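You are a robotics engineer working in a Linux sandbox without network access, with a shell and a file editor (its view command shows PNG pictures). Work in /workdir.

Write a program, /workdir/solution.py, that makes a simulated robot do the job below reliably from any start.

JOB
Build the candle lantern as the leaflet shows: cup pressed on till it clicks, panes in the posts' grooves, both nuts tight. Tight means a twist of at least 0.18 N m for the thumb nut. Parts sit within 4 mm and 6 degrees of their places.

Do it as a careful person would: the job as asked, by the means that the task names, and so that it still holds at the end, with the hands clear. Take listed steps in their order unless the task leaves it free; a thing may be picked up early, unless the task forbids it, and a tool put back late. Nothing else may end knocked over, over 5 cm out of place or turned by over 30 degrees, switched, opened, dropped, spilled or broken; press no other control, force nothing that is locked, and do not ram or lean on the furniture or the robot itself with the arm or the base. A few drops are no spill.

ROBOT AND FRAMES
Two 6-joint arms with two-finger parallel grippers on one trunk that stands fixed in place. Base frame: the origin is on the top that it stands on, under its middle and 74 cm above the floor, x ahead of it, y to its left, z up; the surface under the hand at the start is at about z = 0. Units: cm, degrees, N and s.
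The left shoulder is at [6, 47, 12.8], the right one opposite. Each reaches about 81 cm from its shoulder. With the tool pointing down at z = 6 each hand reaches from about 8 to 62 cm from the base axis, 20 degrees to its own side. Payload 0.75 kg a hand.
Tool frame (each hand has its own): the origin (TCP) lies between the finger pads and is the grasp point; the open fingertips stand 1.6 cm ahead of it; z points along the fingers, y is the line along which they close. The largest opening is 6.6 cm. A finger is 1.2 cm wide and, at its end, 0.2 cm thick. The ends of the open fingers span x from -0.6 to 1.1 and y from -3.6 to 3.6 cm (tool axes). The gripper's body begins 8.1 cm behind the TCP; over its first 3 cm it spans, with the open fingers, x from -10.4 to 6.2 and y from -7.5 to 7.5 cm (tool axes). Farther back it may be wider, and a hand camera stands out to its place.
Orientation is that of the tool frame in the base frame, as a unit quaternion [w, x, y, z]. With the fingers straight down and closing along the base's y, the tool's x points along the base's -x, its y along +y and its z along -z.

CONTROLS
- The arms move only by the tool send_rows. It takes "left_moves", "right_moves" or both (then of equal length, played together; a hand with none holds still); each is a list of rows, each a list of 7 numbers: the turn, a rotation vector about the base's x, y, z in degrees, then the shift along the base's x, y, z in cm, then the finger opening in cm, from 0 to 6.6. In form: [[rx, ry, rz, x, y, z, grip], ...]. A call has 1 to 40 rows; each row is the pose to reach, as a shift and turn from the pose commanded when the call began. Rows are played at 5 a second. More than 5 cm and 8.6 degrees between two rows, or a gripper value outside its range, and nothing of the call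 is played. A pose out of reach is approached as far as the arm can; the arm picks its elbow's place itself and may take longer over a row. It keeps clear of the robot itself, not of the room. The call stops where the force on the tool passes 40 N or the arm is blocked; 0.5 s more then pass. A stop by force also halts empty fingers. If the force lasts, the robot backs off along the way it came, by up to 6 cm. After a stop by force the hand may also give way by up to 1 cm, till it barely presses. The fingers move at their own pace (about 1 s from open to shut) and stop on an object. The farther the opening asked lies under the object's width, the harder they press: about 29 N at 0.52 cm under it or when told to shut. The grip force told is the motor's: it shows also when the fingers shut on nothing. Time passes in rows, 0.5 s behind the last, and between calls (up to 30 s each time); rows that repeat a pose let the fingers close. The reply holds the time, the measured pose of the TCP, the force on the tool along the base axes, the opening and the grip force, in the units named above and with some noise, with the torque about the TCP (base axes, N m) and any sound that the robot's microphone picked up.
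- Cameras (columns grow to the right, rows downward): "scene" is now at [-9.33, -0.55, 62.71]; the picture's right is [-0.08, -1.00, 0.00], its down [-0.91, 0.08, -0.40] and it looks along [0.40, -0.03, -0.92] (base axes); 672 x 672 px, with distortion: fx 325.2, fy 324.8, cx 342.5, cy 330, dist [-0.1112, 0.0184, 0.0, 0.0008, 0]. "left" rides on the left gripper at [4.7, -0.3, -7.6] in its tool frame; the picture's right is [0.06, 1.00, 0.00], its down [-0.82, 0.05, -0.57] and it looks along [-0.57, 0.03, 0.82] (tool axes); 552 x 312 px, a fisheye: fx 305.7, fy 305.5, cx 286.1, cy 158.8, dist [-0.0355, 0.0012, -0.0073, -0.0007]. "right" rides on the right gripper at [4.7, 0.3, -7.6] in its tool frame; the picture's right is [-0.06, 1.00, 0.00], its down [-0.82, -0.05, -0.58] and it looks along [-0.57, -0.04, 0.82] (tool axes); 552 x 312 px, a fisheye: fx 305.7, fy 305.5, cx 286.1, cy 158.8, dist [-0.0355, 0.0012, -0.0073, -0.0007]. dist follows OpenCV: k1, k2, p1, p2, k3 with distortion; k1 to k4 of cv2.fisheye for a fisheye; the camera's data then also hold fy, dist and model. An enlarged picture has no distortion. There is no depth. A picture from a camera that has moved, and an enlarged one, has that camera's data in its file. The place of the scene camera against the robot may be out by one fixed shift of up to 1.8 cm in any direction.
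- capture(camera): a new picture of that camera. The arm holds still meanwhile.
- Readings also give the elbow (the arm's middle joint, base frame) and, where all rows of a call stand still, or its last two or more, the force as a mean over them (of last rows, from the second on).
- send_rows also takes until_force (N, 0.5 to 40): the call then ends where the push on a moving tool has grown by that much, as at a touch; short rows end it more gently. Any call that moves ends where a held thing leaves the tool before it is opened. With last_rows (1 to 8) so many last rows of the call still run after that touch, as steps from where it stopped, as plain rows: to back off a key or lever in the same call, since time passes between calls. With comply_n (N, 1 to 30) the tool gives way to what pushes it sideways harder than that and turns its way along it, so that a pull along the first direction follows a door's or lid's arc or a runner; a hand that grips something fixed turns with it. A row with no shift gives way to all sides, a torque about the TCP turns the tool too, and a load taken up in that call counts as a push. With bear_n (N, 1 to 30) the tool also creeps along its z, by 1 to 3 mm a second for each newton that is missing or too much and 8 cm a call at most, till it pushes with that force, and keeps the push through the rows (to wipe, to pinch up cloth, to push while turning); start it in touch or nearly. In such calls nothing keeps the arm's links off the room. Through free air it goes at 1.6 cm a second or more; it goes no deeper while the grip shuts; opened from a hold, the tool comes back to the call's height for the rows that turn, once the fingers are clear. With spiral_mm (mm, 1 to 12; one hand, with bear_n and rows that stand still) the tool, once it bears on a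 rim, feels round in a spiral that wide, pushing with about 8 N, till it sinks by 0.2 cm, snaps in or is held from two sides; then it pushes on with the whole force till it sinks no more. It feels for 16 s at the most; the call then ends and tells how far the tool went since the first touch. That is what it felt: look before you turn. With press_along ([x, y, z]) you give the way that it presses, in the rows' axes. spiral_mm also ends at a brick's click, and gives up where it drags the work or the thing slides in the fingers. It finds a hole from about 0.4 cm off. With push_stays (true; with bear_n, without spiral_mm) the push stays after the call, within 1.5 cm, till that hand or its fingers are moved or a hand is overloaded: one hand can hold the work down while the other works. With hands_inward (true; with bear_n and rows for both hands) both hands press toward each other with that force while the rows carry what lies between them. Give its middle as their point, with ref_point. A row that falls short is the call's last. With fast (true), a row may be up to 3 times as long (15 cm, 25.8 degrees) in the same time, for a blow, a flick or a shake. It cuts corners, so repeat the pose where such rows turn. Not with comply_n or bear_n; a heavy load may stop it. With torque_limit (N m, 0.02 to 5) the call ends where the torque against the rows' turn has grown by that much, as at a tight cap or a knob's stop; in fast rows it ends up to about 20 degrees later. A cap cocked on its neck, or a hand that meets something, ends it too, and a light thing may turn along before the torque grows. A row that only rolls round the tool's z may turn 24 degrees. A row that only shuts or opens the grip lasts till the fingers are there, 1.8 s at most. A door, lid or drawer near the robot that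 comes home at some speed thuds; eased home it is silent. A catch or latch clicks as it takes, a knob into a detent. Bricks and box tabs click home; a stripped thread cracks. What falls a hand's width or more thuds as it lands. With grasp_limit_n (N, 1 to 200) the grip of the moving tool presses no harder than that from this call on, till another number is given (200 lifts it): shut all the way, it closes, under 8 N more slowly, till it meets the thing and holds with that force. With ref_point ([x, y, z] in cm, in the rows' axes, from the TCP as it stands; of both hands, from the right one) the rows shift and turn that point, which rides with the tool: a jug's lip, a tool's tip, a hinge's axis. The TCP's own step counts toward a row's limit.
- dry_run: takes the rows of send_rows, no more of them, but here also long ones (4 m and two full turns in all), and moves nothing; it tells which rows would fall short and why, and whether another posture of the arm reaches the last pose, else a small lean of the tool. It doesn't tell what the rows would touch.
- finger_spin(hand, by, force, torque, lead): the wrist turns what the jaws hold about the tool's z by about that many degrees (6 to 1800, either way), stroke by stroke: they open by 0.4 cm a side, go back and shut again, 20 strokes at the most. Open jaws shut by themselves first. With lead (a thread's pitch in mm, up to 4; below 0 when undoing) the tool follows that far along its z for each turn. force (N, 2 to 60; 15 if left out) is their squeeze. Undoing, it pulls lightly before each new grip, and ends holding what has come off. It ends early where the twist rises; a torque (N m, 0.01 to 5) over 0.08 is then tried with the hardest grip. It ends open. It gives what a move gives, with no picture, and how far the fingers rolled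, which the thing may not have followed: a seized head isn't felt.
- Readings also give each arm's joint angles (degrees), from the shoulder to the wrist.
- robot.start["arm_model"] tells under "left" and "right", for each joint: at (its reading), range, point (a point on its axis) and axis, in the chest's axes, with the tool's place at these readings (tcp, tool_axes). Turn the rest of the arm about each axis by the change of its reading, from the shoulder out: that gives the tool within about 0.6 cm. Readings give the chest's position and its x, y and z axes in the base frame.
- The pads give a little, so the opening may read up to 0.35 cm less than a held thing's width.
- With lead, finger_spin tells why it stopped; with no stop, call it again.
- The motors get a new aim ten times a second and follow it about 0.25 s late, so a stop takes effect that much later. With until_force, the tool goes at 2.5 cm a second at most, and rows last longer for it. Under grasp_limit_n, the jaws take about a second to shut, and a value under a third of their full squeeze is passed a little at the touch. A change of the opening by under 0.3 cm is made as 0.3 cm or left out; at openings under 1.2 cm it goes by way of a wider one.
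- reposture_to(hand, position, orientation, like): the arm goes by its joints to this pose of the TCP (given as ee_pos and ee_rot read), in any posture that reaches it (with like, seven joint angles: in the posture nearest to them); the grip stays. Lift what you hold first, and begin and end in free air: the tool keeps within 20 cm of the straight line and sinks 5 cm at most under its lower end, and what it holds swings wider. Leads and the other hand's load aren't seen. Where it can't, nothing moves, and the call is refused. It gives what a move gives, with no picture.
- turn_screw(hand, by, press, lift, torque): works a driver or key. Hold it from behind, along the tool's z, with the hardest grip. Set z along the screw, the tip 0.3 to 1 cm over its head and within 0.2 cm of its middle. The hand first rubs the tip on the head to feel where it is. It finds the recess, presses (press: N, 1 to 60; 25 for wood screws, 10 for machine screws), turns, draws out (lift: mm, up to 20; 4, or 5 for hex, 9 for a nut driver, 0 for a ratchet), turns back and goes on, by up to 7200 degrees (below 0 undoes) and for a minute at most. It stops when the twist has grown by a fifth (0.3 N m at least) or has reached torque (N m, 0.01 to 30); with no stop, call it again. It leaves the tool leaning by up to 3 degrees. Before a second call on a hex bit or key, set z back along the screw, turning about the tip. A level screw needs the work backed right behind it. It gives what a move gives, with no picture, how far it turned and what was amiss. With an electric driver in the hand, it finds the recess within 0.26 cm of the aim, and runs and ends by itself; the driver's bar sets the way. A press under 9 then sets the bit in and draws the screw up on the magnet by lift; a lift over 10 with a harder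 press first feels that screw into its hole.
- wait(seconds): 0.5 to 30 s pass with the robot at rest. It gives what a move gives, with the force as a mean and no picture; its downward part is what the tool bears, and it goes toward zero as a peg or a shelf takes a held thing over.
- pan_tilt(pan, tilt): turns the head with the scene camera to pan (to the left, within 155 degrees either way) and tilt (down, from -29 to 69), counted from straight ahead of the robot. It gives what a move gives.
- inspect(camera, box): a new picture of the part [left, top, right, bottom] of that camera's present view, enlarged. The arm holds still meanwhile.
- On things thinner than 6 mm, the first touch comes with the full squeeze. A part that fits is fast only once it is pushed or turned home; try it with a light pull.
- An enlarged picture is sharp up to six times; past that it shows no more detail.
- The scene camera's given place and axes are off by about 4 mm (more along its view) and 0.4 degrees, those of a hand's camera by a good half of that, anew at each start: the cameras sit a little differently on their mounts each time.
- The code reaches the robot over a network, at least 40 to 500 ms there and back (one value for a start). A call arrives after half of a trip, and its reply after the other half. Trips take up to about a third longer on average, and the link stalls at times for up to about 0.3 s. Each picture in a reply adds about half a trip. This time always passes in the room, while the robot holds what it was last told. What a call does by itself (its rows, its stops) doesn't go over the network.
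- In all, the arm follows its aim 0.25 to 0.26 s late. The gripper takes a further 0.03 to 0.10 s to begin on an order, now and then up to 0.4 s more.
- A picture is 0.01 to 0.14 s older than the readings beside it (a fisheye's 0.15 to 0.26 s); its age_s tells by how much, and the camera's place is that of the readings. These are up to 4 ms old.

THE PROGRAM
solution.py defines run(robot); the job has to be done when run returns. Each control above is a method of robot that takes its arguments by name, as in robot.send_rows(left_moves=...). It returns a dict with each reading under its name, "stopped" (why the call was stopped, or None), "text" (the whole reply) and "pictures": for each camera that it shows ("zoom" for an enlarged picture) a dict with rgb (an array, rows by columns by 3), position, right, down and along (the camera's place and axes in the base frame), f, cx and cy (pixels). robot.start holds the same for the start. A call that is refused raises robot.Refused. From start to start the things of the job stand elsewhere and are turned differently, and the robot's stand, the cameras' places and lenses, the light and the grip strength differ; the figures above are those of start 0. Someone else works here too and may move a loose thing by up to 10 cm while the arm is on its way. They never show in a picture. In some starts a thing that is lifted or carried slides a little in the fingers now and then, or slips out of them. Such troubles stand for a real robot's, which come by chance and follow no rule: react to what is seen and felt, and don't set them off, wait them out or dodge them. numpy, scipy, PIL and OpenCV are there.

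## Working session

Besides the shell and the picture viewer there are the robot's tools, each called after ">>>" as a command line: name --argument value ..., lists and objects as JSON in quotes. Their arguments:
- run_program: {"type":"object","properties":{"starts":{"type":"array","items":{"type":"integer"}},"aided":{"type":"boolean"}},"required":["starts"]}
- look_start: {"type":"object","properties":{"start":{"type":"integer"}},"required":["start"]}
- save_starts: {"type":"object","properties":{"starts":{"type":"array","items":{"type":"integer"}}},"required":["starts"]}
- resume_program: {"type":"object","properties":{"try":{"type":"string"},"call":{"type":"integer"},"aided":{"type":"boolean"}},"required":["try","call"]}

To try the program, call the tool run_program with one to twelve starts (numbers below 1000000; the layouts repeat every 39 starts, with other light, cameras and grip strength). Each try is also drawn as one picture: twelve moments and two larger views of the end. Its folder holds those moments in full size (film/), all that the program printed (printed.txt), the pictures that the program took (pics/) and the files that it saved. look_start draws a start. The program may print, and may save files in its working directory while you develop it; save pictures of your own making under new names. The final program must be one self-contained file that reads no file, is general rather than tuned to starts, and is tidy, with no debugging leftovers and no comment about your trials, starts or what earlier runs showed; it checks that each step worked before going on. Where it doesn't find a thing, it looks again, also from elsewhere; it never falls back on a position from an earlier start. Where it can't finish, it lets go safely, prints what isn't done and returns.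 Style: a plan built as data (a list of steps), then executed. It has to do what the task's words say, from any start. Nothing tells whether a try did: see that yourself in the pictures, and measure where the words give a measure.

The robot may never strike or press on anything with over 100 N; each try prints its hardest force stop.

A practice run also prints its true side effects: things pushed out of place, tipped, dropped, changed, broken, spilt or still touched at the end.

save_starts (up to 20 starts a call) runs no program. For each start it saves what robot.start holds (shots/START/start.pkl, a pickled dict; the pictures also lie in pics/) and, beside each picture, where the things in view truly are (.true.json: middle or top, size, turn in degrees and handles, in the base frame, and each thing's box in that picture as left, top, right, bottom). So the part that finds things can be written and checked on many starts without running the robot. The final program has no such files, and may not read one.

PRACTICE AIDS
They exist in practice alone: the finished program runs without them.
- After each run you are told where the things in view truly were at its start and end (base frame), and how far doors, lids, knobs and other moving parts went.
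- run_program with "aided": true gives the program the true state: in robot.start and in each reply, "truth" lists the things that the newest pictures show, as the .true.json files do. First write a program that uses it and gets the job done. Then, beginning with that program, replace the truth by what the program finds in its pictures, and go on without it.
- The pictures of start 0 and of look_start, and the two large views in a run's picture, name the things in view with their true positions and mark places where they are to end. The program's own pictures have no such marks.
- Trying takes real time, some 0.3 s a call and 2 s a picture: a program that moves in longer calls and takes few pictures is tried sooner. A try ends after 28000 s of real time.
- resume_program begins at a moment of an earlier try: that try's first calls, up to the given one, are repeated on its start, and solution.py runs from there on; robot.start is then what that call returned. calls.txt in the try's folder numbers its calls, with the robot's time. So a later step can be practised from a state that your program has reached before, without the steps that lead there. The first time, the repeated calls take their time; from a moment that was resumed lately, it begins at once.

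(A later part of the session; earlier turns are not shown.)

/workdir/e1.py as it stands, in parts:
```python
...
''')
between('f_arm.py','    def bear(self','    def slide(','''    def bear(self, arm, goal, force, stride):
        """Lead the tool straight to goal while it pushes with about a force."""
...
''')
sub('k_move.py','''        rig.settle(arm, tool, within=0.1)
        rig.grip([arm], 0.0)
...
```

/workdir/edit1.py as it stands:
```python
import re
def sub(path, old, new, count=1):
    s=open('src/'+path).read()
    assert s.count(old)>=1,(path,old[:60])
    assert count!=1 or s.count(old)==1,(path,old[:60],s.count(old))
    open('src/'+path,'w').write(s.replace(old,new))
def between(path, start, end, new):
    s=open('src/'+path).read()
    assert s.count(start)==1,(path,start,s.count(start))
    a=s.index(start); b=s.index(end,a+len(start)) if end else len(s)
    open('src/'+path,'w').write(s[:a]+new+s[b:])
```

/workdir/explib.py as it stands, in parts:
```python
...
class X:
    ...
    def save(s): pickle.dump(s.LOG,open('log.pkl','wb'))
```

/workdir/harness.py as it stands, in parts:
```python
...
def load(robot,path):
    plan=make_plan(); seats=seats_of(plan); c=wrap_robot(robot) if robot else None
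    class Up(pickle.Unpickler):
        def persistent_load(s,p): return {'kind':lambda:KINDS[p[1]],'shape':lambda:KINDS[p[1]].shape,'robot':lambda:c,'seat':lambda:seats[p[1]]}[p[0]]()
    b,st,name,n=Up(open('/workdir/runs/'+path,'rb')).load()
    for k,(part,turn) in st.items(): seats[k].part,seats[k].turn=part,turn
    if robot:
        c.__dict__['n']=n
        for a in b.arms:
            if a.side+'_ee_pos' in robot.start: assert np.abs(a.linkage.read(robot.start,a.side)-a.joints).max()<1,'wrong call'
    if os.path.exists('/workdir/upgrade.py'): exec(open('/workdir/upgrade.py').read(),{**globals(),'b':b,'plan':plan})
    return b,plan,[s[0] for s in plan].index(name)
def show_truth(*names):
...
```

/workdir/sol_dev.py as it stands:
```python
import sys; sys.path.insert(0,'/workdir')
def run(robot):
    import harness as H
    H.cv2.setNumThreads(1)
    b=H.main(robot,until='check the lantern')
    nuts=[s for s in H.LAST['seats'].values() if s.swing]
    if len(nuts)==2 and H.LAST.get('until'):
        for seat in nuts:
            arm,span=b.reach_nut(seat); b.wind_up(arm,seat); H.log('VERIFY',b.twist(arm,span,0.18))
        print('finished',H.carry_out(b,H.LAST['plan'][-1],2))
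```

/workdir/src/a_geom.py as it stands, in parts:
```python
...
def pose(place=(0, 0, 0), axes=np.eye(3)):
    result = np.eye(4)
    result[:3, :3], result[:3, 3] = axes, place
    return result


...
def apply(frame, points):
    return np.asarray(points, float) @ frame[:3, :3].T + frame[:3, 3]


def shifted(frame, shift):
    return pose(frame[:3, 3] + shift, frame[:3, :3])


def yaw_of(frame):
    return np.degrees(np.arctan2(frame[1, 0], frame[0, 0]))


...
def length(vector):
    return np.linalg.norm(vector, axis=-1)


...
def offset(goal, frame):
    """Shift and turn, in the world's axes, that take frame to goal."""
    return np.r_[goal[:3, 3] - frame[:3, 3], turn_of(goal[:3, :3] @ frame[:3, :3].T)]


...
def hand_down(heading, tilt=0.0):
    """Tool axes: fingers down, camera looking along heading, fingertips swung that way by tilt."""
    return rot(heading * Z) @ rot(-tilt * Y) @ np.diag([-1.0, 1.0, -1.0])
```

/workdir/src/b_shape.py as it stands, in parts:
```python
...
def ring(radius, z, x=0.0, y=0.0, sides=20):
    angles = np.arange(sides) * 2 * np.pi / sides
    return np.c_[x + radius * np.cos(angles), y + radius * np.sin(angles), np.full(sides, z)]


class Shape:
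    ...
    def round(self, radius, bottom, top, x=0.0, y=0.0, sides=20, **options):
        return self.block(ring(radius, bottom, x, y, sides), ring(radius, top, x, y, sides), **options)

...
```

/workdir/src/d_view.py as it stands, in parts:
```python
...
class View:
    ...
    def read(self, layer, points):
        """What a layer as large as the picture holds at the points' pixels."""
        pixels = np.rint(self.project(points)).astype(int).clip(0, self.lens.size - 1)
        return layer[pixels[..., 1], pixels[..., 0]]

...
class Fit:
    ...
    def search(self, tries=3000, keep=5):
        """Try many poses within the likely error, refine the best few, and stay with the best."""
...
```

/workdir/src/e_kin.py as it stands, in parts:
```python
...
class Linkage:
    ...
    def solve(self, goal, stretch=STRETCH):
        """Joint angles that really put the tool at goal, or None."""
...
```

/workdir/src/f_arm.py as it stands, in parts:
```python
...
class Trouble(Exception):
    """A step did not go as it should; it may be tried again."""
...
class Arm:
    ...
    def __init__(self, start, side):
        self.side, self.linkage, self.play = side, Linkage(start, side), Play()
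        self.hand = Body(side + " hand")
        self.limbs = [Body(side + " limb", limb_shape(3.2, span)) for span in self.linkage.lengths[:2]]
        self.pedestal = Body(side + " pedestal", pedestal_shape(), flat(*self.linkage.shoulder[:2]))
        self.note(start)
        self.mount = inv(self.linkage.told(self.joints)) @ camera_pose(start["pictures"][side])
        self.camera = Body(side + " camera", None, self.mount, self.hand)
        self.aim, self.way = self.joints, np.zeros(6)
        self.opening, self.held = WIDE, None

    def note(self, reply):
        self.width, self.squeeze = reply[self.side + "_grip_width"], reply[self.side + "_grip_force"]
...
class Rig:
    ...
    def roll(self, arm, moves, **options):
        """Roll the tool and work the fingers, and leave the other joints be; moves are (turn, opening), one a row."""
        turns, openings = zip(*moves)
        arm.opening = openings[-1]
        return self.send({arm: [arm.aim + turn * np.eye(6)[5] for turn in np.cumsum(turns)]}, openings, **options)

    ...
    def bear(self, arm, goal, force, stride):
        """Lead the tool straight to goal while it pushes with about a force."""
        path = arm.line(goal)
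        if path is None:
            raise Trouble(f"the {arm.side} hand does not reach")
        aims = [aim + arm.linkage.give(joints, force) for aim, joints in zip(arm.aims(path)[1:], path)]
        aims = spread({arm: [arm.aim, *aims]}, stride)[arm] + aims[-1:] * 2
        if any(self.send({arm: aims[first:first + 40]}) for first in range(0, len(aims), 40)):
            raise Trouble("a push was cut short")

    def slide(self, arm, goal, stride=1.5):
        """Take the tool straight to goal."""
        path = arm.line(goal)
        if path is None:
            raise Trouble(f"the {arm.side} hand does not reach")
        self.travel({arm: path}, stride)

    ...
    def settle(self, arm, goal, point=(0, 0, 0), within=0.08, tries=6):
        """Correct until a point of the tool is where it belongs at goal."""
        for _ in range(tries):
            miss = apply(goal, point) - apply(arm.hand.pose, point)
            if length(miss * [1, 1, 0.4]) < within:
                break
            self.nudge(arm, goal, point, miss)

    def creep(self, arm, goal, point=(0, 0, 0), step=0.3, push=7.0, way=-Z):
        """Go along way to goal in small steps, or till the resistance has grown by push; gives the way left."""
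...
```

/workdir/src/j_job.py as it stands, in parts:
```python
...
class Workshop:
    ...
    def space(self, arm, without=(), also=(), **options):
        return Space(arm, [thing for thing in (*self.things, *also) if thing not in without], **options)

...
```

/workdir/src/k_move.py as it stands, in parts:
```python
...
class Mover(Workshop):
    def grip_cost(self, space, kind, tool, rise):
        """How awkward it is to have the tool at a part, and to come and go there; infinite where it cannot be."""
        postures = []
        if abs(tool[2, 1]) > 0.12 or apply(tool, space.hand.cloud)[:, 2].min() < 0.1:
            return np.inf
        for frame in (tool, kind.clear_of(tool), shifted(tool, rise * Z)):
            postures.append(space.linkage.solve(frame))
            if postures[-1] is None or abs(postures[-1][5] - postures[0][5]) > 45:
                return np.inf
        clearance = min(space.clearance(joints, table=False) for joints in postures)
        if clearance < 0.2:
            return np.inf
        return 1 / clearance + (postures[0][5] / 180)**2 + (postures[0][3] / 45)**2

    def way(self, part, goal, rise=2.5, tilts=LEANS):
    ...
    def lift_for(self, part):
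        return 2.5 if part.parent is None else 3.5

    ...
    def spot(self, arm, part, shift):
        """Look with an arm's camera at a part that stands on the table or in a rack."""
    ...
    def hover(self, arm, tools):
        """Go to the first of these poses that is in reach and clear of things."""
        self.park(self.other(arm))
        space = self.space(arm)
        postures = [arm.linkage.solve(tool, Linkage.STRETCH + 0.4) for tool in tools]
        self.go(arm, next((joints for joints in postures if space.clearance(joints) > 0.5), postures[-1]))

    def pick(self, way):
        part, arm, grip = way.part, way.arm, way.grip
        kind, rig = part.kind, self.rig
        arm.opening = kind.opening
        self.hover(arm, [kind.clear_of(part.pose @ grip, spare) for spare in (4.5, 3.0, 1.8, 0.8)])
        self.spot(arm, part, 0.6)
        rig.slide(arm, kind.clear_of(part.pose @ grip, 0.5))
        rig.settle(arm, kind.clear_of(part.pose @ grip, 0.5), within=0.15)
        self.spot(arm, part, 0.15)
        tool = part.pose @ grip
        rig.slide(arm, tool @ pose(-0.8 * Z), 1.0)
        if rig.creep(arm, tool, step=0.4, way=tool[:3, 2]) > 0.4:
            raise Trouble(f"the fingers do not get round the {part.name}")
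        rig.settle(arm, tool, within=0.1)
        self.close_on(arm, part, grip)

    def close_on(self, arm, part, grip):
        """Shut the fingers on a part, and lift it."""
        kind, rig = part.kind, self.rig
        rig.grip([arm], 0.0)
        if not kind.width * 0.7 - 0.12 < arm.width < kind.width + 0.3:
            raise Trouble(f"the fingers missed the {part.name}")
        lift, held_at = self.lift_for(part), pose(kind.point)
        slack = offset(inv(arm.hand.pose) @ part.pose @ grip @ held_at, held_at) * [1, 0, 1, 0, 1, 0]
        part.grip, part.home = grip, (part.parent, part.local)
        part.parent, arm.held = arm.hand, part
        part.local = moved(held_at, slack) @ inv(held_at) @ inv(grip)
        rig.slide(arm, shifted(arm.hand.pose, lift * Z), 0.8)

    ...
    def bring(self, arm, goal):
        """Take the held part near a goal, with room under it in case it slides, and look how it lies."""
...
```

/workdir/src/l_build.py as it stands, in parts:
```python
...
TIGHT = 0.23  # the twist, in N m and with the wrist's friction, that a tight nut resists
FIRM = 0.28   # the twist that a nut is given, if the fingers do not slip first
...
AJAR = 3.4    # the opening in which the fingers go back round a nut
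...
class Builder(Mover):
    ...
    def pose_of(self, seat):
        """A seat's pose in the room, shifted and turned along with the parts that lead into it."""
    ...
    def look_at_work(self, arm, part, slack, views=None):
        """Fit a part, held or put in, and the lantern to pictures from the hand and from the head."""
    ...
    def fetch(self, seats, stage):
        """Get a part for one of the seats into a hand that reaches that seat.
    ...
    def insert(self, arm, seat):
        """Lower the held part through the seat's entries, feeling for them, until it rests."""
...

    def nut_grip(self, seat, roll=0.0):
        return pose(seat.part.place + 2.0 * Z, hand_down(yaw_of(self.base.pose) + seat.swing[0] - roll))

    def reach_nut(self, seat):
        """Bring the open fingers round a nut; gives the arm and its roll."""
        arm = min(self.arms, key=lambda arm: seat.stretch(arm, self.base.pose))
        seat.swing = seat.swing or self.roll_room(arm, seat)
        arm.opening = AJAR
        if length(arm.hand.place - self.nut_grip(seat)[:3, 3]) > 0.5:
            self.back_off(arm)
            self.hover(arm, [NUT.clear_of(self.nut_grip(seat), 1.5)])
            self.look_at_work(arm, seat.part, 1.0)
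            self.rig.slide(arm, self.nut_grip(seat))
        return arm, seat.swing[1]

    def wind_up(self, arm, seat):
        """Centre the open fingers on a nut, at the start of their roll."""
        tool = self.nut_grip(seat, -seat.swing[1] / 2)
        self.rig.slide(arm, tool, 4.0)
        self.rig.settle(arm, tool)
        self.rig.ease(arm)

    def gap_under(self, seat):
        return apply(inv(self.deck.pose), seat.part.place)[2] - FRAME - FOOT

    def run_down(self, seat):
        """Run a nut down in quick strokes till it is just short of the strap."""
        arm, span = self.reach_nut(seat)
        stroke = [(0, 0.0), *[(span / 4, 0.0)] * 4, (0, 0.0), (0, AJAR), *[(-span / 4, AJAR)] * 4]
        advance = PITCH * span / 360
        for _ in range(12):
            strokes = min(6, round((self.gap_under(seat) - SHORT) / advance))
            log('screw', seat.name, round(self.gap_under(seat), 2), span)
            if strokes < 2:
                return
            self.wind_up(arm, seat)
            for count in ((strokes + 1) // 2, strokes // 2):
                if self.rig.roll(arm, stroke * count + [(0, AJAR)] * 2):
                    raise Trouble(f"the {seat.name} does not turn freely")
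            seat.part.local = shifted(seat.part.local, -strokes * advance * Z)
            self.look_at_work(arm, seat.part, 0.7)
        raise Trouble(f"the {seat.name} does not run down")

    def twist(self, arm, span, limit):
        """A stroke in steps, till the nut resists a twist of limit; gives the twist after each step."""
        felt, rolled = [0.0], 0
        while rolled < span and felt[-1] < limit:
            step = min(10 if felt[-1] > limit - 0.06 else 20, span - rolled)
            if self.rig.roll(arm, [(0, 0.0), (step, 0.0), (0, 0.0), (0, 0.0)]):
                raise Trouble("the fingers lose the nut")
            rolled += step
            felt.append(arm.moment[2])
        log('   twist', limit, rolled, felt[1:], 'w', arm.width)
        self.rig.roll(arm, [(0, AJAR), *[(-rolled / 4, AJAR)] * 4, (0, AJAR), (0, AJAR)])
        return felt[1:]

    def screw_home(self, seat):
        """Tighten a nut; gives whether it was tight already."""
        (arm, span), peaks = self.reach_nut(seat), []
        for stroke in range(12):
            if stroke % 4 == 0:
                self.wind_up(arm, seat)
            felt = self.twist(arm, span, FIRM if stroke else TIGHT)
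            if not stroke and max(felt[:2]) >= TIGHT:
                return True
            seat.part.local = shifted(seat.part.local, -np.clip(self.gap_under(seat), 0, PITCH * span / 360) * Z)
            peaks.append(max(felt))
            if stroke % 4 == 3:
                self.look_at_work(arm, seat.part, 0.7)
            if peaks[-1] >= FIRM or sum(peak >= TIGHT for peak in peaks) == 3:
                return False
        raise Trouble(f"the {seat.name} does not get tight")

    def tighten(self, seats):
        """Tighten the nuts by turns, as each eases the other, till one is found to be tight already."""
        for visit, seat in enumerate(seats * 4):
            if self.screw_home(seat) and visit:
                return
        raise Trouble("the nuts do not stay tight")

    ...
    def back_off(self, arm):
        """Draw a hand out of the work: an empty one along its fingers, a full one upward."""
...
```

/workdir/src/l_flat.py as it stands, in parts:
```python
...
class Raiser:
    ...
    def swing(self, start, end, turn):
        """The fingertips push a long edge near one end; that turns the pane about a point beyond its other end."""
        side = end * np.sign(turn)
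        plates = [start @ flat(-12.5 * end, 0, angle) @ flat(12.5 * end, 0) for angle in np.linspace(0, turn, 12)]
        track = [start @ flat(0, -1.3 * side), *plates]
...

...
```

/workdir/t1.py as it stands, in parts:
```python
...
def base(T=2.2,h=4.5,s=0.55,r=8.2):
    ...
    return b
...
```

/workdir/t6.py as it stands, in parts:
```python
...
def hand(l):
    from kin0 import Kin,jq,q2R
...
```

```bash
cd /workdir; python3 - <<'EOF'
from edit1 import *
sub('k_move.py','''        return 1 / clearance + (postures[0][5] / 180)**2 + (postures[0][3] / 45)**2
''','''        cramped = max(0, 12.5 - length((apply(tool, space.hand.cloud) - space.linkage.shoulder)[:, :2]).min())
        failures = sum(length(offset(tool, other) * [1, 1, 1, 0.1, 0.1, 0.1]) < 2 for other in space.arm.failed)
        return 1 / clearance + (postures[0][5] / 180)**2 + (postures[0][3] / 45)**2 + cramped / 2 + failures
''')
sub('k_move.py','''        self.spot(arm, part, 0.6)
        rig.slide(arm, kind.clear_of''','''        self.spot(arm, part, 0.6)
        arm.failed.append(part.pose @ grip)
        rig.slide(arm, kind.clear_of''')
sub('k_move.py','''        rig.settle(arm, tool, within=0.1)
        self.close_on(arm, part, grip)
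''','''        rig.settle(arm, tool, within=0.1)
        self.close_on(arm, part, grip)
''')
sub('k_move.py','''        lift, held_at = self.lift_for(part), pose(kind.point)
''','''        del arm.failed[-1:]
        lift, held_at = self.lift_for(part), pose(kind.point)
''')
sub('f_arm.py','''        self.opening, self.held = WIDE, None
''','''        self.opening, self.held = WIDE, None
        self.failed = []  # poses of the tool at which a grip has not come about
''')
between('l_build.py','    def nut_grip(','    def reach_nut(','''    def nut_grip(self, seat, roll=0.0, inset=0.0):
        """The tool at a nut, which lies inset along the pads from the axis of the roll."""
        heading = yaw_of(self.base.pose) + seat.swing[0]
        return pose(seat.part.place + 2.0 * Z + inset * rot(heading * Z) @ X, hand_down(heading - roll))

''')
sub('l_build.py','''        arm.opening = AJAR
        if length(arm.hand.place - self.nut_grip(seat)[:3, 3]) > 0.5:
            self.back_off(arm)
''','''        if length(arm.hand.place - self.nut_grip(seat)[:3, 3]) > 0.7:
            self.back_off(arm)
            arm.opening = AJAR
''')
sub('l_build.py','''    def wind_up(self, arm, seat):
        """Centre the open fingers on a nut, at the start of their roll."""
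        tool = self.nut_grip(seat, -seat.swing[1] / 2)
''','''    def wind_up(self, arm, seat, inset):
        """Centre the open fingers on a nut, at the start of their roll."""
        tool, arm.opening = self.nut_grip(seat, -seat.swing[1] / 2, inset), AJAR
''')
sub('l_build.py','''            self.wind_up(arm, seat)
            for count''','''            self.wind_up(arm, seat, PAD / 3)
            for count''')
between('l_build.py','    def twist(','    def tighten(','''    def twist(self, arm, span, limit):
        """A stroke in steps, till the nut resists a twist of limit or slides off the pads.

        Gives the twist after each step, and whether the nut has stayed between the pads.
        """
        felt, rolled, held = [0.0], 0, True
        while rolled < span and felt[-1] < limit and held:
            step = min(10 if felt[-1] > limit - 0.06 else 20, span - rolled)
            if self.rig.roll(arm, [(0, 0.0), (step, 0.0), (0, 0.0), (0, 0.0)]):
                raise Trouble("the fingers lose the nut")
            rolled, held = rolled + step, arm.width > NUT.width - 0.27
            felt.append(arm.moment[2])
        log('   twist', limit, rolled, np.array(felt[1:]), 'w', arm.width)
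        self.rig.roll(arm, [(0, AJAR), *[(-rolled / 4, AJAR)] * 4, (0, AJAR), (0, AJAR)])
        return felt[1:], held

    def screw_home(self, seat):
        """Tighten a nut; gives whether it was tight already."""
        (arm, span), peaks = self.reach_nut(seat), []
        for stroke in range(14):
            self.wind_up(arm, seat, PAD)
            felt, held = self.twist(arm, span, FIRM if stroke else TIGHT)
            if not stroke and max(felt[:2]) >= TIGHT:
                return True
            seat.part.local = shifted(seat.part.local, -np.clip(self.gap_under(seat), 0, PITCH * span / 360) * Z)
            peaks.append(max(felt))
            if stroke % 4 == 3 or not held:
                self.look_at_work(arm, seat.part, 0.7 if held else 2.0)
            if peaks[-1] >= FIRM or sum(peak >= TIGHT for peak in peaks) == 3:
                return False
        raise Trouble(f"the {seat.name} does not get tight")

''')
s=open('sol_dev.py').read().replace('b.wind_up(arm,seat);','b.wind_up(arm,seat,0.25);').replace("b.twist(arm,span,0.18))","H.np.array(b.twist(arm,span,0.2)[0]))")
open('sol_dev.py','w').write(s)
open('upgrade.py','a').write('''
for a in b.arms:
    if not hasattr(a,'failed'): a.failed=[]
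''')
EOF
cat upgrade.py; for s in 102 103 107 108 112; do echo == $s; grep -B7 -A3 "PRINT" runs/058_start$s/log.txt | grep -v "still\|EXTRA" | cut -c1-210 | head -24; done
```

```text
b.deck,b.base,b.post_rack,b.pane_rack=b.kit[:4]
if not b.under_way or len(b.under_way)==2: b.under_way=None,None,None

for a in b.arms:
    if not hasattr(a,'failed'): a.failed=[]
== 102
[589 981s] entry 1.5 -0.08087090872586344 [ 0.05  0.05  0.97  0.24 -0.59  0.18]
[597 993s] seated 0.04735251246829153 [ 0.01  0.02  0.05 -0.38 -0.23 -0.11]
[601 997s] look l OK frame 0.77/356 base 0.75/149 cup 0.62/31 candle 0.61/39 | hand [-0.02 -0.03  0.01 -0.04  0.    0.02] | frame [-0.02 -0.08 -0.06  0.23  0.15  0.27] | base [ 0.   -0.   -0.   -0.    0.    0.0
[601 997s] DONE top frame [-0.01 -0.06 -0.02 -0.15 -0.09  0.16]
[601 997s] ===== put the hood in  cpu 77 rss 216 14:32
[601 997s] WAY hood right 1.0
[604 1009s] look r FAIL hood 0.11/164 | hand [0. 0. 0. 0. 0. 0.] | hood [0. 0. 0. 0. 0. 0.] 0.1s
[604 1009s] PRINT put the hood in: the hood is not where it was
--
[676 1117s] DONE strap [-0.02  0.06  0.06  1.23  0.67  1.31]
[676 1117s] ===== set nut 1 on its rod  cpu 88 rss 219 14:35
[676 1117s] WAY nut 2 right 2.7
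[678 1124s] look r OK nut 0.74/54 | hand [ 0.    0.   -0.01 -0.    0.02  0.  ] | nut [-0.07  0.01  0.    0.   -0.   -0.  ] 0.1s
[683 1132s] look r OK nut 0.75/75 | hand [ 0.   -0.    0.01  0.    0.01 -0.  ] | nut [-0.    0.02 -0.    0.   -0.   -0.  ] 0.1s
[691 1146s] STOPPED stopped in row 7 (right hand): the held thing left the tool; the commanded pose is now the measured one
[691 1146s] PRINT set nut 1 on its rod: a move was cut short
== 103
[540 892s] look r OK pane 0.77/132 base 0.79/345 cup 0.55/147 candle 0.77/69 | hand [-0.02  0.01 -0.   -0.02  0.01  0.07] | pane [ 0.    0.01 -0.02  0.16 -0.14  0.05] | base [-0.    0.   -0.   -0.   -0.    0.01
[543 896s] look r OK pane 0.77/136 base 0.76/348 cup 0.56/150 candle 0.73/46 | hand [-0.02  0.02  0.03  0.02 -0.    0.03] | pane [ 0.   -0.01 -0.01 -0.11 -0.07 -0.02] | base [ 0.   -0.   -0.   -0.   -0.    0.02
[550 908s] entry 14.5 -0.11284613881507966 [-0.1   0.18 13.94  0.08 -0.15  0.28]
[555 912s] look r FAIL pane 0.23/113 base 0.77/358 cup 0.58/122 candle 0.77/27 | hand [0. 0. 0. 0. 0. 0.] | pane [0. 0. 0. 0. 0. 0.] | base [0. 0. 0. 0. 0. 0.] 1.0s
[555 912s] look - OK base 0.77/357 cup 0.57/120 candle 0.75/27 post 0.65/349 | hand  | base [ 0.   -0.01  0.    0.   -0.    0.02] 0.8s
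[555 912s] look r FAIL pane 0.21/112 base 0.77/358 cup 0.57/122 candle 0.77/27 | hand [0. 0. 0. 0. 0. 0.] | pane [0. 0. 0. 0. 0. 0.] | base [0. 0. 0. 0. 0. 0.] 0.8s
[555 912s] look - OK base 0.77/357 cup 0.57/120 candle 0.75/27 post 0.65/349 | hand  | base [ 0. -0.  0.  0. -0.  0.] 0.6s
[555 912s] PRINT slide pane 4 in: the pane or the lantern is not where it should be
== 107
[654 1073s] look r OK strap 0.73/302 base 0.91/88 frame 0.88/278 hood 0.84/351 | hand [-0.   -0.01  0.03  0.    0.03 -0.01] | strap [ 0.01  0.01 -0.   -0.03 -0.   -0.  ] | base [-0. -0.  0. -0.  0.  0.] 1.0s
[659 1082s] entry 2.1999999999999993 0.0717311518978363 [ 0.53  0.23  1.82  0.36 -0.25 -0.35]
[664 1089s] seated -0.1477810960464353 [-0.07  0.1  -0.15  0.15 -0.12 -0.37]
[668 1092s] look r FAIL strap 0.21/260 base 0.81/114 frame 0.84/315 hood 0.85/268 | hand [0. 0. 0. 0. 0. 0.] | strap [0. 0. 0. 0. 0. 0.] | base [0. 0. 0. 0. 0. 0.] 1.0s
[668 1092s] look - OK base 0.79/113 frame 0.83/314 hood 0.81/275 cup 0.49/20 | hand  | base [ 0.   -0.08  0.    0.   -0.   -0.32] 0.7s
[668 1092s] look r FAIL strap 0.24/259 base 0.81/114 frame 0.80/328 hood 0.84/269 | hand [0. 0. 0. 0. 0. 0.] | strap [0. 0. 0. 0. 0. 0.] | base [0. 0. 0. 0. 0. 0.] 0.8s
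[668 1092s] look - OK base 0.79/113 frame 0.83/314 hood 0.81/275 cup 0.49/20 | hand  | base [ 0. -0.  0.  0. -0. -0.] 0.5s
[668 1092s] PRINT put the strap on: the strap or the lantern is not where it should be
== 108
[317 627s] seated 0.03425548424932823 [ 0.07 -0.16  0.03 -0.43 -0.11 -0.03]
[321 632s] look l OK post 0.76/259 base 0.79/391 cup 0.70/160 candle 0.77/52 | hand [-0.02 -0.02 -0.01  0.06 -0.07 -0.03] | post [-0.04  0.18 -0.03  0.43  0.13  0.19] | base [ 0.   -0.   -0.    0.   -0.    0.01
[321 632s] DONE post 1 [ 0.03  0.02  0.01 -0.01  0.02  0.16]
[321 632s] ===== slide pane 1 in  cpu 54 rss 236 14:21
[321 632s] CARRY 2.6 [20.5 -6. ] 30.0 0 1.5 [(0, 35), (0, 35)] ['nut']
[321 632s] SHIFT nut right 1.1 [  8. -11.] [  8. -22.]
[325 652s] look r FAIL nut 0.04/59 | hand [0. 0. 0. 0. 0. 0.] | nut [0. 0. 0. 0. 0. 0.] 0.1s
[325 652s] PRINT slide pane 1 in: the nut is not where it was
--
[674 1271s] entry 1.5 0.6557889776508681 [ 0.01 -0.06  1.71 -0.64 -0.45  0.23]
[679 1276s] look l OK frame 0.82/305 base 0.80/163 cup 0.00/0 candle 0.56/23 | hand [ 0.    0.   -0.01  0.02  0.01 -0.  ] | frame [-0.    0.   -0.02  0.06 -0.2  -0.06] | base [ 0.    0.01 -0.   -0.   -0.   -0.0
[683 1285s] entry 1.5 0.6367019334226853 [-0.01 -0.03  1.69 -0.68  0.02  0.  ]
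[686 1287s] look l OK frame 0.82/302 base 0.79/163 cup 0.00/0 candle 0.63/23 | hand [ 0.01  0.02 -0.01  0.03  0.01  0.01] | frame [-0.   -0.   -0.01  0.19 -0.38 -0.05] | base [ 0.    0.01 -0.   -0.   -0.   -0.0
[690 1295s] entry 1.5 0.6226214521584481 [ 0.07 -0.11  1.67 -0.56 -0.4   0.12]
[695 1301s] look l OK frame 0.84/301 base 0.80/165 cup 0.00/0 candle 0.67/23 | hand [-0.01 -0.02  0.01 -0.01 -0.01  0.01] | frame [-0.   -0.    0.   -0.04 -0.   -0.01] | base [-0.    0.01 -0.   -0.   -0.   -0.0
[699 1309s] entry 1.5 0.6292170510279114 [-0.05  0.04  1.68 -0.5   0.09 -0.16]
[700 1311s] PRINT put the top frame on: the frame does not go in
== 112
[629 1119s] entry 1.5 0.5835618272523533 [ 0.06 -0.04  1.63 -0.81 -0.25  0.15]
[634 1124s] look l OK frame 0.85/298 base 0.85/158 cup 0.46/6 candle 0.53/22 | hand [ 0.02 -0.01  0.03 -0.02 -0.04  0.01] | frame [ 0.   -0.   -0.    0.17 -0.35 -0.03] | base [ 0.    0.   -0.   -0.   -0.    0.0
[637 1131s] entry 1.5 0.5816781701817 [ 0.08 -0.07  1.63 -0.59 -0.27 -0.  ]
[640 1132s] look l OK frame 0.81/297 base 0.85/158 cup 0.45/6 candle 0.60/22 | hand [-0.01  0.01  0.03 -0.02 -0.06  0.05] | frame [-0.    0.    0.03 -0.07 -0.36 -0.01] | base [-0. -0. -0. -0. -0.  0.] 0.8s
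[643 1139s] entry 1.5 0.6237473924406913 [ 0.06 -0.01  1.67 -0.48 -0.4   0.16]
[646 1141s] look l OK frame 0.82/293 base 0.84/160 cup 0.46/6 candle 0.65/22 | hand [-0.04  0.03  0.    0.02  0.01  0.01] | frame [ 0.    0.    0.01 -0.03 -0.26 -0.04] | base [-0.   -0.01 -0.   -0.   -0.    0.0
[650 1149s] entry 1.5 0.6360043099784001 [-0.    0.03  1.69 -0.58 -0.33 -0.16]
[651 1151s] PRINT put the top frame on: the frame does not go in
--
[1022 1894s] look r OK nut 0.77/83 base 0.83/149 frame 0.89/337 hood 0.90/265 | hand [ 0.   -0.01  0.03  0.    0.07  0.08] | nut [-0.03  0.02 -0.03  0.09  0.16  0.04] | base [ 0.02  0.01 -0.    0.    0.   -0.11
[1030 1909s]    twist 0.28 70 [np.float64(0.09), np.float64(0.07), np.float64(0.12), np.float64(0.1)] w 2.34
[1035 1918s]    twist 0.28 70 [np.float64(0.12), np.float64(0.14), np.float64(0.1), np.float64(0.16)] w 2.34
[1040 1927s]    twist 0.28 70 [np.float64(0.15), np.float64(0.2), np.float64(0.25), np.float64(0.31)] w 2.37
[1048 1942s] look r OK nut 0.76/97 base 0.83/200 frame 0.84/341 hood 0.92/289 | hand [-0.05  0.03  0.   -0.   -0.08  0.06] | nut [-0.    0.01  0.02 -0.2   0.11  0.03] | base [ 0.    0.01 -0.   -0.    0.   -0.05
[1057 1961s] STOPPED stopped in row 4 (right hand): the held thing left the tool; the commanded pose is now the measured one
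[1057 1961s] PRINT tighten the nuts: the fingers lose the nut
[1066 1980s] look r OK nut 0.77/102 base 0.81/210 frame 0.85/314 hood 0.90/263 | hand [ 0.03  0.    0.01  0.01 -0.02 -0.01] | nut [-0.   -0.01  0.01  0.16  0.06  0.04] | base [ 0.01  0.   -0.   -0.    0.   -0.0
[1074 1997s]    twist 0.23 80 [np.float64(0.09), np.float64(-0.06), np.float64(-0.15), np.float64(0.07)] w 1.09
[1079 2006s] STOPPED stopped in row 4 (right hand): the held thing left the tool; the commanded pose is now the measured one
[1079 2006s] PRINT tighten the nuts: the fingers lose the nut
[1087 2024s] look r OK nut 0.84/104 base 0.82/205 frame 0.87/314 hood 0.89/247 | hand [-0.    0.   -0.    0.01  0.   -0.  ] | nut [ 0.01 -0.    0.   -0.27  0.12  0.  ] | base [ 0.   -0.   -0.    0.    0.   -0.1
[1097 2044s] STOPPED stopped in row 4 (right hand): the held thing left the tool; the commanded pose is now the measured one
[1097 2044s] PRINT tighten the nuts: the fingers lose the nut
[1105 2061s] look r OK nut 0.83/100 base 0.81/210 frame 0.84/309 hood 0.89/239 | hand [-0.   -0.   -0.    0.   -0.03  0.02] | nut [ 0.01  0.   -0.01  0.32 -0.06  0.02] | base [-0.   -0.   -0.    0.    0.   -0.1
```

```bash
cd /workdir; for s in 108 112; do echo == $s; awk '/===== put the top frame/,/===== put the hood/' runs/058_start$s/log.txt | grep -v "still\|EXTRA\|look" | cut -c1-150;  done; python3 - <<'EOF'
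import json
for s,ns in ((108,(660,715)),(112,(605,670))):
    for l in open('/workdir/runs/058_start%d/truth.txt'%s):
        n,t=json.loads(l)
        if ns[0]<=n<=ns[1] and n%3==0: print(s,n,[(x[0][:3],x[1][:2],x[2],x[3]) for x in t if x[0] in('corner post','top frame','lantern base')])
EOF
```

```text
== 108
[611 1162s] ===== put the top frame on  cpu 96 rss 236 14:35
[611 1162s] WAY top frame left 1.0
[625 1195s] INHAND frame sunk -0.04 [-0.16  0.03  0.01 -0.18  0.01 -0.02] 0.75
[633 1208s] entry 3.8000000000000007 -0.05642830657815168 [-0.08 -0.01  3.29  0.42 -0.18 -0.13]
[641 1220s] entry 1.5 0.5880006315530615 [-0.1   0.04  1.64 -0.57 -0.17 -0.31]
[649 1232s] entry 1.5 0.5684351899807965 [-0.01 -0.06  1.62 -0.71 -0.35 -0.03]
[659 1248s] entry 1.5 0.596648461910199 [ 0.02 -0.07  1.65 -0.45 -0.23 -0.21]
[666 1258s] entry 1.5 0.5810861218178296 [ 0.   -0.02  1.63 -0.53 -0.61 -0.01]
[674 1271s] entry 1.5 0.6557889776508681 [ 0.01 -0.06  1.71 -0.64 -0.45  0.23]
[683 1285s] entry 1.5 0.6367019334226853 [-0.01 -0.03  1.69 -0.68  0.02  0.  ]
[690 1295s] entry 1.5 0.6226214521584481 [ 0.07 -0.11  1.67 -0.56 -0.4   0.12]
[699 1309s] entry 1.5 0.6292170510279114 [-0.05  0.04  1.68 -0.5   0.09 -0.16]
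[700 1311s] PRINT put the top frame on: the frame does not go in
[707 1320s] INHAND frame sunk -0.07 [-0.02  0.02  0.02 -0.27  0.19  0.03] 0.84
[718 1338s] entry 3.8000000000000007 0.06192066438270061 [-0.   -0.    3.41 -0.02  0.05 -0.18]
[727 1352s] entry 1.5 0.6261618483447116 [-0.04  0.02  1.68 -0.91 -0.41 -0.28]
[736 1366s] entry 1.5 0.6343577557818705 [-0.04 -0.02  1.68 -0.61 -0.41 -0.07]
[743 1376s] entry 1.5 0.6090863392796315 [-0.   -0.05  1.66 -0.49 -0.36 -0.4 ]
[751 1389s] entry 1.5 0.6155597306482612 [-0.02  0.03  1.67 -0.77 -0.3   0.02]
[759 1402s] entry 1.5 -0.2118658946031644 [-0.06 -0.02  0.84  0.22 -0.16 -0.04]
[765 1412s] seated 0.0690383195480827 [-0.07 -0.03  0.07 -0.62 -0.14 -0.14]
[769 1416s] DONE top frame [ 0.07  0.08  0.01 -0.14 -0.16 -0.14]
[769 1416s] ===== put the hood in  cpu 115 rss 236 14:44
== 112
[561 1008s] ===== put the top frame on  cpu 81 rss 216 14:32
[561 1008s] WAY top frame left 1.2
[577 1043s] INHAND frame sunk -0.07 [ 0.01  0.02 -0.04  0.01  0.03 -0.22] 0.84
[586 1056s] entry 3.8000000000000007 -0.28362887635290335 [ 0.03 -0.01  3.07  0.36  0.    0.11]
[595 1069s] entry 1.5 0.5826200671677455 [ 0.01  0.01  1.63 -0.65 -0.32 -0.  ]
[605 1084s] entry 1.5 0.5537683198985981 [ 0.06 -0.03  1.6  -0.59 -0.38 -0.01]
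[614 1097s] entry 1.5 0.5942629487651097 [ 0.09 -0.    1.64 -0.38 -0.18  0.08]
[621 1108s] entry 1.5 0.5630066784309733 [ 0.    0.02  1.61 -0.55 -0.26  0.19]
[629 1119s] entry 1.5 0.5835618272523533 [ 0.06 -0.04  1.63 -0.81 -0.25  0.15]
[637 1131s] entry 1.5 0.5816781701817 [ 0.08 -0.07  1.63 -0.59 -0.27 -0.  ]
[643 1139s] entry 1.5 0.6237473924406913 [ 0.06 -0.01  1.67 -0.48 -0.4   0.16]
[650 1149s] entry 1.5 0.6360043099784001 [-0.    0.03  1.69 -0.58 -0.33 -0.16]
[651 1151s] PRINT put the top frame on: the frame does not go in
[657 1157s] INHAND frame sunk -0.11 [-0.    0.01 -0.   -0.18  0.24 -0.01] 0.84
[666 1171s] entry 3.8000000000000007 0.5468806955663794 [-0.12  0.08  3.9  -0.9  -0.12 -0.07]
[674 1182s] entry 3.8000000000000007 -0.01269864316041236 [-0.01  0.15  3.34  0.06  0.04  0.05]
[683 1196s] entry 1.5 0.6001948804229826 [ 0.02 -0.03  1.65 -0.61 -0.    0.21]
[692 1209s] entry 1.5 0.6083523827701391 [ 0.03  0.05  1.66 -0.59 -0.04 -0.08]
[701 1222s] entry 1.5 0.6398839862827188 [ 0.06 -0.06  1.69 -0.48 -0.29  0.15]
[708 1232s] entry 1.5 0.6286558089968821 [-0.03  0.03  1.68 -0.97 -0.36 -0.15]
[717 1245s] entry 1.5 0.5707139164281152 [ 0.03 -0.05  1.62 -0.84 -0.37 -0.01]
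[724 1255s] entry 1.5 -0.15099910853314213 [ 0.07  0.07  0.9   0.08 -0.04 -0.01]
[729 1264s] seated 0.10483584762091491 [ 0.04  0.02  0.1  -0.34 -0.16 -0.01]
[733 1267s] DONE top frame [-0.03 -0.07  0.06 -0.03 -0.2   0.11]
[733 1267s] ===== put the hood in  cpu 100 rss 216 14:41
108 663 [('lan', [18.2, -6.1], -151.0, 0), ('cor', [24.7, -7.9], 118.0, 0), ('cor', [16.3, -12.6], 28.0, 0), ('cor', [11.7, -4.2], -61.0, 0), ('cor', [20.1, 0.4], -151.0, 0), ('top', [18.2, -6.0], -151.0, 0)]
108 669 [('lan', [18.2, -6.1], -151.0, 0), ('cor', [24.7, -7.9], 118.0, 0), ('cor', [16.3, -12.5], 28.0, 0), ('cor', [11.7, -4.2], -61.0, 0), ('cor', [20.1, 0.5], -151.0, 0), ('top', [18.3, -6.0], -151.0, 0)]
108 678 [('lan', [18.2, -6.0], -151.0, 0), ('cor', [24.7, -7.9], 118.0, 0), ('cor', [16.3, -12.5], 28.0, 0), ('cor', [11.7, -4.1], -61.0, 0), ('cor', [20.1, 0.5], -151.0, 0), ('top', [18.2, -6.0], -151.0, 0)]
108 714 [('lan', [18.2, -6.0], -151.0, 0), ('cor', [24.7, -7.9], 118.0, 0), ('cor', [16.2, -12.4], 28.0, 0), ('cor', [11.7, -4.0], -62.0, 0), ('cor', [20.1, 0.5], -151.0, 0), ('top', [18.3, -5.7], -151.0, 1)]
112 609 [('lan', [18.9, -7.1], 30.0, 0), ('cor', [25.4, -8.8], 120.0, 0), ('cor', [17.1, -13.7], 30.0, 0), ('cor', [12.3, -5.4], -60.0, 0), ('cor', [20.6, -0.5], -151.0, 0), ('top', [18.8, -7.2], 30.0, 0)]
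112 624 [('lan', [18.8, -7.1], 30.0, 0), ('cor', [25.4, -8.9], 120.0, 0), ('cor', [17.1, -13.7], 30.0, 0), ('cor', [12.3, -5.4], -60.0, 0), ('cor', [20.6, -0.5], -151.0, 0), ('top', [18.8, -7.2], 30.0, 0)]
112 633 [('lan', [18.8, -7.1], 30.0, 0), ('cor', [25.4, -8.9], 120.0, 0), ('cor', [17.1, -13.7], 30.0, 0), ('cor', [12.3, -5.4], -60.0, 0), ('cor', [20.6, -0.5], -151.0, 0), ('top', [18.8, -7.2], 30.0, 0)]
112 639 [('lan', [18.8, -7.1], 30.0, 0), ('cor', [25.4, -8.9], 120.0, 0), ('cor', [17.1, -13.7], 30.0, 0), ('cor', [12.3, -5.4], -60.0, 0), ('cor', [20.6, -0.6], -151.0, 0), ('top', [18.8, -7.2], 30.0, 1)]
112 645 [('lan', [18.8, -7.1], 30.0, 0), ('cor', [25.4, -8.9], 120.0, 0), ('cor', [17.1, -13.7], 30.0, 0), ('cor', [12.3, -5.4], -60.0, 0), ('cor', [20.6, -0.6], -151.0, 0), ('top', [18.8, -7.3], 30.0, 0)]
112 654 [('lan', [18.8, -7.2], 30.0, 0), ('cor', [25.4, -8.9], 120.0, 0), ('cor', [17.1, -13.7], 30.0, 0), ('cor', [12.3, -5.5], -60.0, 0), ('cor', [20.6, -0.6], -151.0, 0), ('top', [18.7, -7.4], 30.0, 0)]
112 657 [('lan', [18.8, -7.2], 30.0, 0), ('cor', [25.4, -8.9], 120.0, 0), ('cor', [17.1, -13.7], 30.0, 0), ('cor', [12.3, -5.5], -60.0, 0), ('cor', [20.6, -0.6], -151.0, 0), ('top', [18.6, -7.4], 30.0, 0)]
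112 660 [('lan', [18.8, -7.2], 30.0, 0), ('cor', [25.4, -8.9], 120.0, 0), ('cor', [17.1, -13.7], 30.0, 0), ('cor', [12.3, -5.5], -60.0, 0), ('cor', [20.6, -0.6], -151.0, 0), ('top', [18.6, -7.5], 30.0, 0)]
112 663 [('lan', [18.8, -7.2], 30.0, 0), ('cor', [25.4, -8.9], 120.0, 0), ('cor', [17.1, -13.7], 30.0, 0), ('cor', [12.3, -5.5], -60.0, 0), ('cor', [20.6, -0.6], -151.0, 0), ('top', [18.6, -7.3], 30.0, 1)]
112 669 [('lan', [18.8, -7.2], 30.0, 0), ('cor', [25.4, -8.9], 120.0, 0), ('cor', [17.1, -13.7], 30.0, 0), ('cor', [12.3, -5.5], -60.0, 0), ('cor', [20.6, -0.6], -151.0, 0), ('top', [18.8, -7.3], 30.0, 0)]
```

```bash
cd /workdir; python3 - <<'EOF'
import glob,re,collections
st=collections.defaultdict(list)
for f in sorted(glob.glob('runs/039_*/log.txt')+glob.glob('runs/058_*/log.txt')):
    step=None;cnt=collections.Counter()
    for l in open(f):
        m=re.search(r'===== (.*?)  cpu',l)
        if m:
            for e,c in cnt.items(): st[(re.sub(r'\d','',step),e)].append(c)
            step=m.group(1);cnt=collections.Counter()
        m=re.search(r'\] entry (\S+)',l)
        if m: cnt[round(float(m.group(1)),1)]+=1
for k,v in st.items(): print(k,sorted(collections.Counter(v).items()))
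EOF
grep -h "entry 1.5" runs/0{39,58}_*/log.txt | awk '{print}' | grep -c . ; for f in runs/039_* runs/058_*; do awk '/===== put the top frame/,/===== put the hood/' $f/log.txt | grep "entry 1.5" | head -3 | cut -d']' -f2- | awk -v f=${f: -3} '{printf "%s %.2f ", f,$3; $1=$2=$3=""; print}'; done | head -50
```

```text
('press the cup on', 0.7) [(1, 20), (2, 4)]
('put the candle in', 2.0) [(1, 22), (2, 2)]
('put post  in', 1.5) [(1, 86), (2, 8), (4, 1)]
('slide pane  in', 14.5) [(1, 87), (2, 4)]
('slide pane  in', 13.0) [(1, 80), (2, 7), (3, 4)]
('put the top frame on', 3.8) [(1, 16), (2, 2), (3, 1), (11, 1)]
('put the top frame on', 1.5) [(1, 9), (2, 8), (5, 1), (13, 1), (14, 1)]
('put the hood in', 0.8) [(1, 19), (2, 1)]
('put the strap on', 2.2) [(1, 19), (2, 1)]
('set nut  on its rod', 1.9) [(1, 35), (2, 4), (3, 1)]
164
118 0.01    [-0.07 0.01 1.06 -0.19 0.49 -0. ]
125 0.61    [ 0.02 0.03 1.66 -0.88 -0.06 -0.03]
125 -0.03    [ 0.01 -0.01 1.02 0.35 -0.01 -0.05]
126 0.55    [ 0.04 -0.08 1.6 -0.45 -0.43 -0.09]
126 -0.15    [-0.04 0.07 0.9 -0.34 0.44 0.02]
128 0.60    [-0.1 0.08 1.65 -0.54 -0.07 -0.21]
128 -0.11    [-0.11 0.04 0.94 0.16 -0.18 -0.13]
131 0.10    [ 0.09 0.04 1.15 -0.35 -0.04 -0.05]
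132 0.04    [-0.05 -0.01 1.09 -0.35 -0.13 -0. ]
133 -0.07    [ 0.08 0.07 0.98 0.22 -0.23 -0.04]
134 2.34    [-0.01 0.05 3.39 -0.58 -0.09 -0.08]
134 -0.11    [-0.05 0.05 0.94 0.26 -0.18 -0.23]
136 0.55    [-0.1 0.02 1.6 -0.8 -0.16 -0.25]
136 0.01    [ 0.02 -0.08 1.06 0.35 0.2 -0.06]
138 2.45    [ 0.08 -0.12 3.5 -0.54 0. 0.01]
102 -0.08    [ 0.05 0.05 0.97 0.24 -0.59 0.18]
103 0.56    [ 0.01 -0.05 1.61 -0.52 -0.46 0.16]
103 0.59    [-0. -0.01 1.64 -0.41 -0.25 0.06]
103 0.57    [ 0. 0. 1.62 -0.43 -0.3 0.05]
105 -0.21    [-0.03 -0.01 0.84 0.28 -0.03 -0.07]
106 -0.34    [-0.05 0. 0.71 0.42 -0.35 -0.38]
107 0.62    [-0.13 0.04 1.67 -0.48 -0. -0.18]
107 -0.16    [-0.03 -0.04 0.89 -0.06 0.3 -0.12]
108 0.59    [-0.1 0.04 1.64 -0.57 -0.17 -0.31]
108 0.57    [-0.01 -0.06 1.62 -0.71 -0.35 -0.03]
108 0.60    [ 0.02 -0.07 1.65 -0.45 -0.23 -0.21]
109 0.49    [ 0.08 0.01 1.54 -0.42 -0.38 -0.11]
109 -0.05    [-0.01 -0.01 1. -0.03 -0.38 -0.05]
112 0.58    [ 0.01 0.01 1.63 -0.65 -0.32 -0. ]
112 0.55    [ 0.06 -0.03 1.6 -0.59 -0.38 -0.01]
112 0.59    [ 0.09 -0. 1.64 -0.38 -0.18 0.08]
113 0.03    [ 0.04 0.03 1.08 -0.18 -0.23 -0.08]
114 -0.21    [ 0.09 0.03 0.84 0.03 -0.14 -0.03]
116 0.57    [-0.04 0.02 1.62 -0.32 0.12 -0.23]
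116 -0.04    [-0.01 0.01 1.01 0.31 0.11 -0.01]
```

```bash
cd /workdir; python3 - <<'EOF'
from edit1 import *
sub('f_arm.py','''    def slide(self, arm, goal, stride=1.5):''','''    def rub(self, arm, goal, radius, force):
        """Lead the tool twice round a small circle about goal, while it bears down with about a force."""
        circle = ring(radius, 0, sides=12)
        path = [arm.linkage.solve(shifted(goal, shift), 60) for shift in (*circle, *circle[::-1], 0 * Z)]
        if any(joints is None for joints in path):
            raise Trouble(f"the {arm.side} hand does not reach")
        self.lean(arm, path, -force * Z, 1.0)

    def slide(self, arm, goal, stride=1.5):''')
sub('f_arm.py','''            raise Trouble(f"the {arm.side} hand does not reach")
        aims = [aim + arm.linkage.give''','''            raise Trouble(f"the {arm.side} hand does not reach")
        self.lean(arm, path, force, stride)

    def lean(self, arm, path, force, stride):
        """Lead an arm through postures while its tool pushes with about a force."""
        aims = [aim + arm.linkage.give''')
EOF
cat > solution.py <<'EOF'
import sys; sys.path.insert(0,'/workdir')
def run(robot):
    import x1 as X, dev, time
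    from x1 import np,log,flat,rot,pose,Z,shifted,apply,inv,offset
    b,plan,k=X.load(robot,'058_start112/state_561.pkl'); rig=b.rig
    seat=plan[k][2][0]
    b.fetch(*plan[k][2:]); arm,seat,part=b.under_way
    def tool(height, shift=np.zeros(3)): return b.pose_of(seat) @ pose(shift + height * Z) @ inv(part.local)
    b.bring(arm, b.pose_of(seat) @ pose(seat.rise * Z))
    b.hover(arm, [tool(seat.rise + more) for more in (0.8, 0)])
    b.look_at_work(arm, part, 1.0)
    rig.slide(arm, tool(4.5), 0.5)
    for probe in X.PROBES:
        rig.creep(arm, tool(4.3), part.local[:3, 3], 0.4); b.look_at_work(arm, part, 0.4)
        if rig.creep(arm, tool(3.35,probe), part.local[:3, 3])<0.15: break
        rig.slide(arm,tool(4.5),0.5)
    X.save(b,plan,k)
    for i in range(5):
        rig.creep(arm, tool(2.0), part.local[:3, 3], 0.4); b.look_at_work(arm, part, 0.4)
        left=rig.creep(arm, tool(1.05), part.local[:3, 3])
        log('ENTRY',left,offset(part.pose,b.pose_of(seat)),arm.force)
        for r in (0.15,0.22,0.3):
            if left<0.15: break
            rig.rub(arm,tool(1.5),r,3.0)
            log('RUB',r,offset(part.pose,b.pose_of(seat)),arm.force)
            left=offset(part.pose,b.pose_of(seat))[2]-1.25
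        rig.slide(arm,tool(2.2),0.5)
EOF
```

```text
(no output)
```

>>> resume_program --try "058_start112" --call 561 --aided true

```text
start 112: the program ran to its end; ended at 1155 s after 71 calls; force stops 0; side effects: lantern top is still touched; picture: runs/060_start112/film.png
truly, at the start (base frame, cm): lantern base middle [46.2, 10.2, 9.5], turned -51.0 degrees; beeswax candle middle [23.5, 8.7, 3.5], turned -170.0 degrees; corner post middle [47.5, 45.4, 8.5], turned -90.0 degrees; glass pane middle [45.5, -9.4, 7.0], turned 0.0 degrees; corner post middle [47.5, 39.8, 8.5], turned 0.0 degrees; glass pane middle [45.5, -14.4, 7.0], turned 0.0 degrees; corner post middle [47.5, 34.2, 8.5], turned -90.0 degrees; glass pane middle [45.5, -19.6, 7.0], turned 0.0 degrees; corner post middle [47.5, 28.6, 8.5], turned 180.0 degrees; glass pane middle [45.5, -24.4, 7.0], turned 0.0 degrees; top frame middle [28.5, 32.6, 0.8], turned -173.0 degrees; copper hood middle [27.6, -3.6, 2.8], turned -152.0 degrees; strap handle middle [24.5, -35.6, 3.8], turned -89.0 degrees; candle cup middle [28.4, 18.3, 1.7], turned -140.0 degrees; thumb nut middle [36.7, -13.7, 0.8], turned -131.0 degrees; thumb nut middle [19.0, -31.0, 0.8], turned -37.0 degrees
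truly, at the end (base frame, cm): lantern base middle [18.8, -7.2, 9.5], turned 30.0 degrees; beeswax candle middle [18.8, -7.3, 7.1], turned -34.0 degrees; corner post middle [25.4, -8.9, 8.7], turned 120.0 degrees; glass pane middle [14.7, -9.6, 8.7], turned 120.0 degrees; corner post middle [17.1, -13.8, 8.7], turned 30.0 degrees; glass pane middle [21.3, -11.2, 8.7], turned 30.0 degrees; corner post middle [12.3, -5.5, 8.7], turned -60.0 degrees; glass pane middle [16.5, -3.0, 8.7], turned 30.0 degrees; corner post middle [20.6, -0.6, 8.7], turned -150.0 degrees; glass pane middle [23.0, -4.9, 8.7], turned 120.0 degrees; top frame middle [18.8, -7.3, 18.2], turned 30.0 degrees; copper hood middle [33.9, -30.7, 2.8], turned -153.0 degrees; strap handle middle [24.5, -35.6, 3.8], turned -89.0 degrees; candle cup middle [18.8, -7.2, 3.9], turned -20.0 degrees; thumb nut middle [36.7, -13.7, 0.8], turned -131.0 degrees; thumb nut middle [19.0, -31.0, 0.8], turned -37.0 degrees
```

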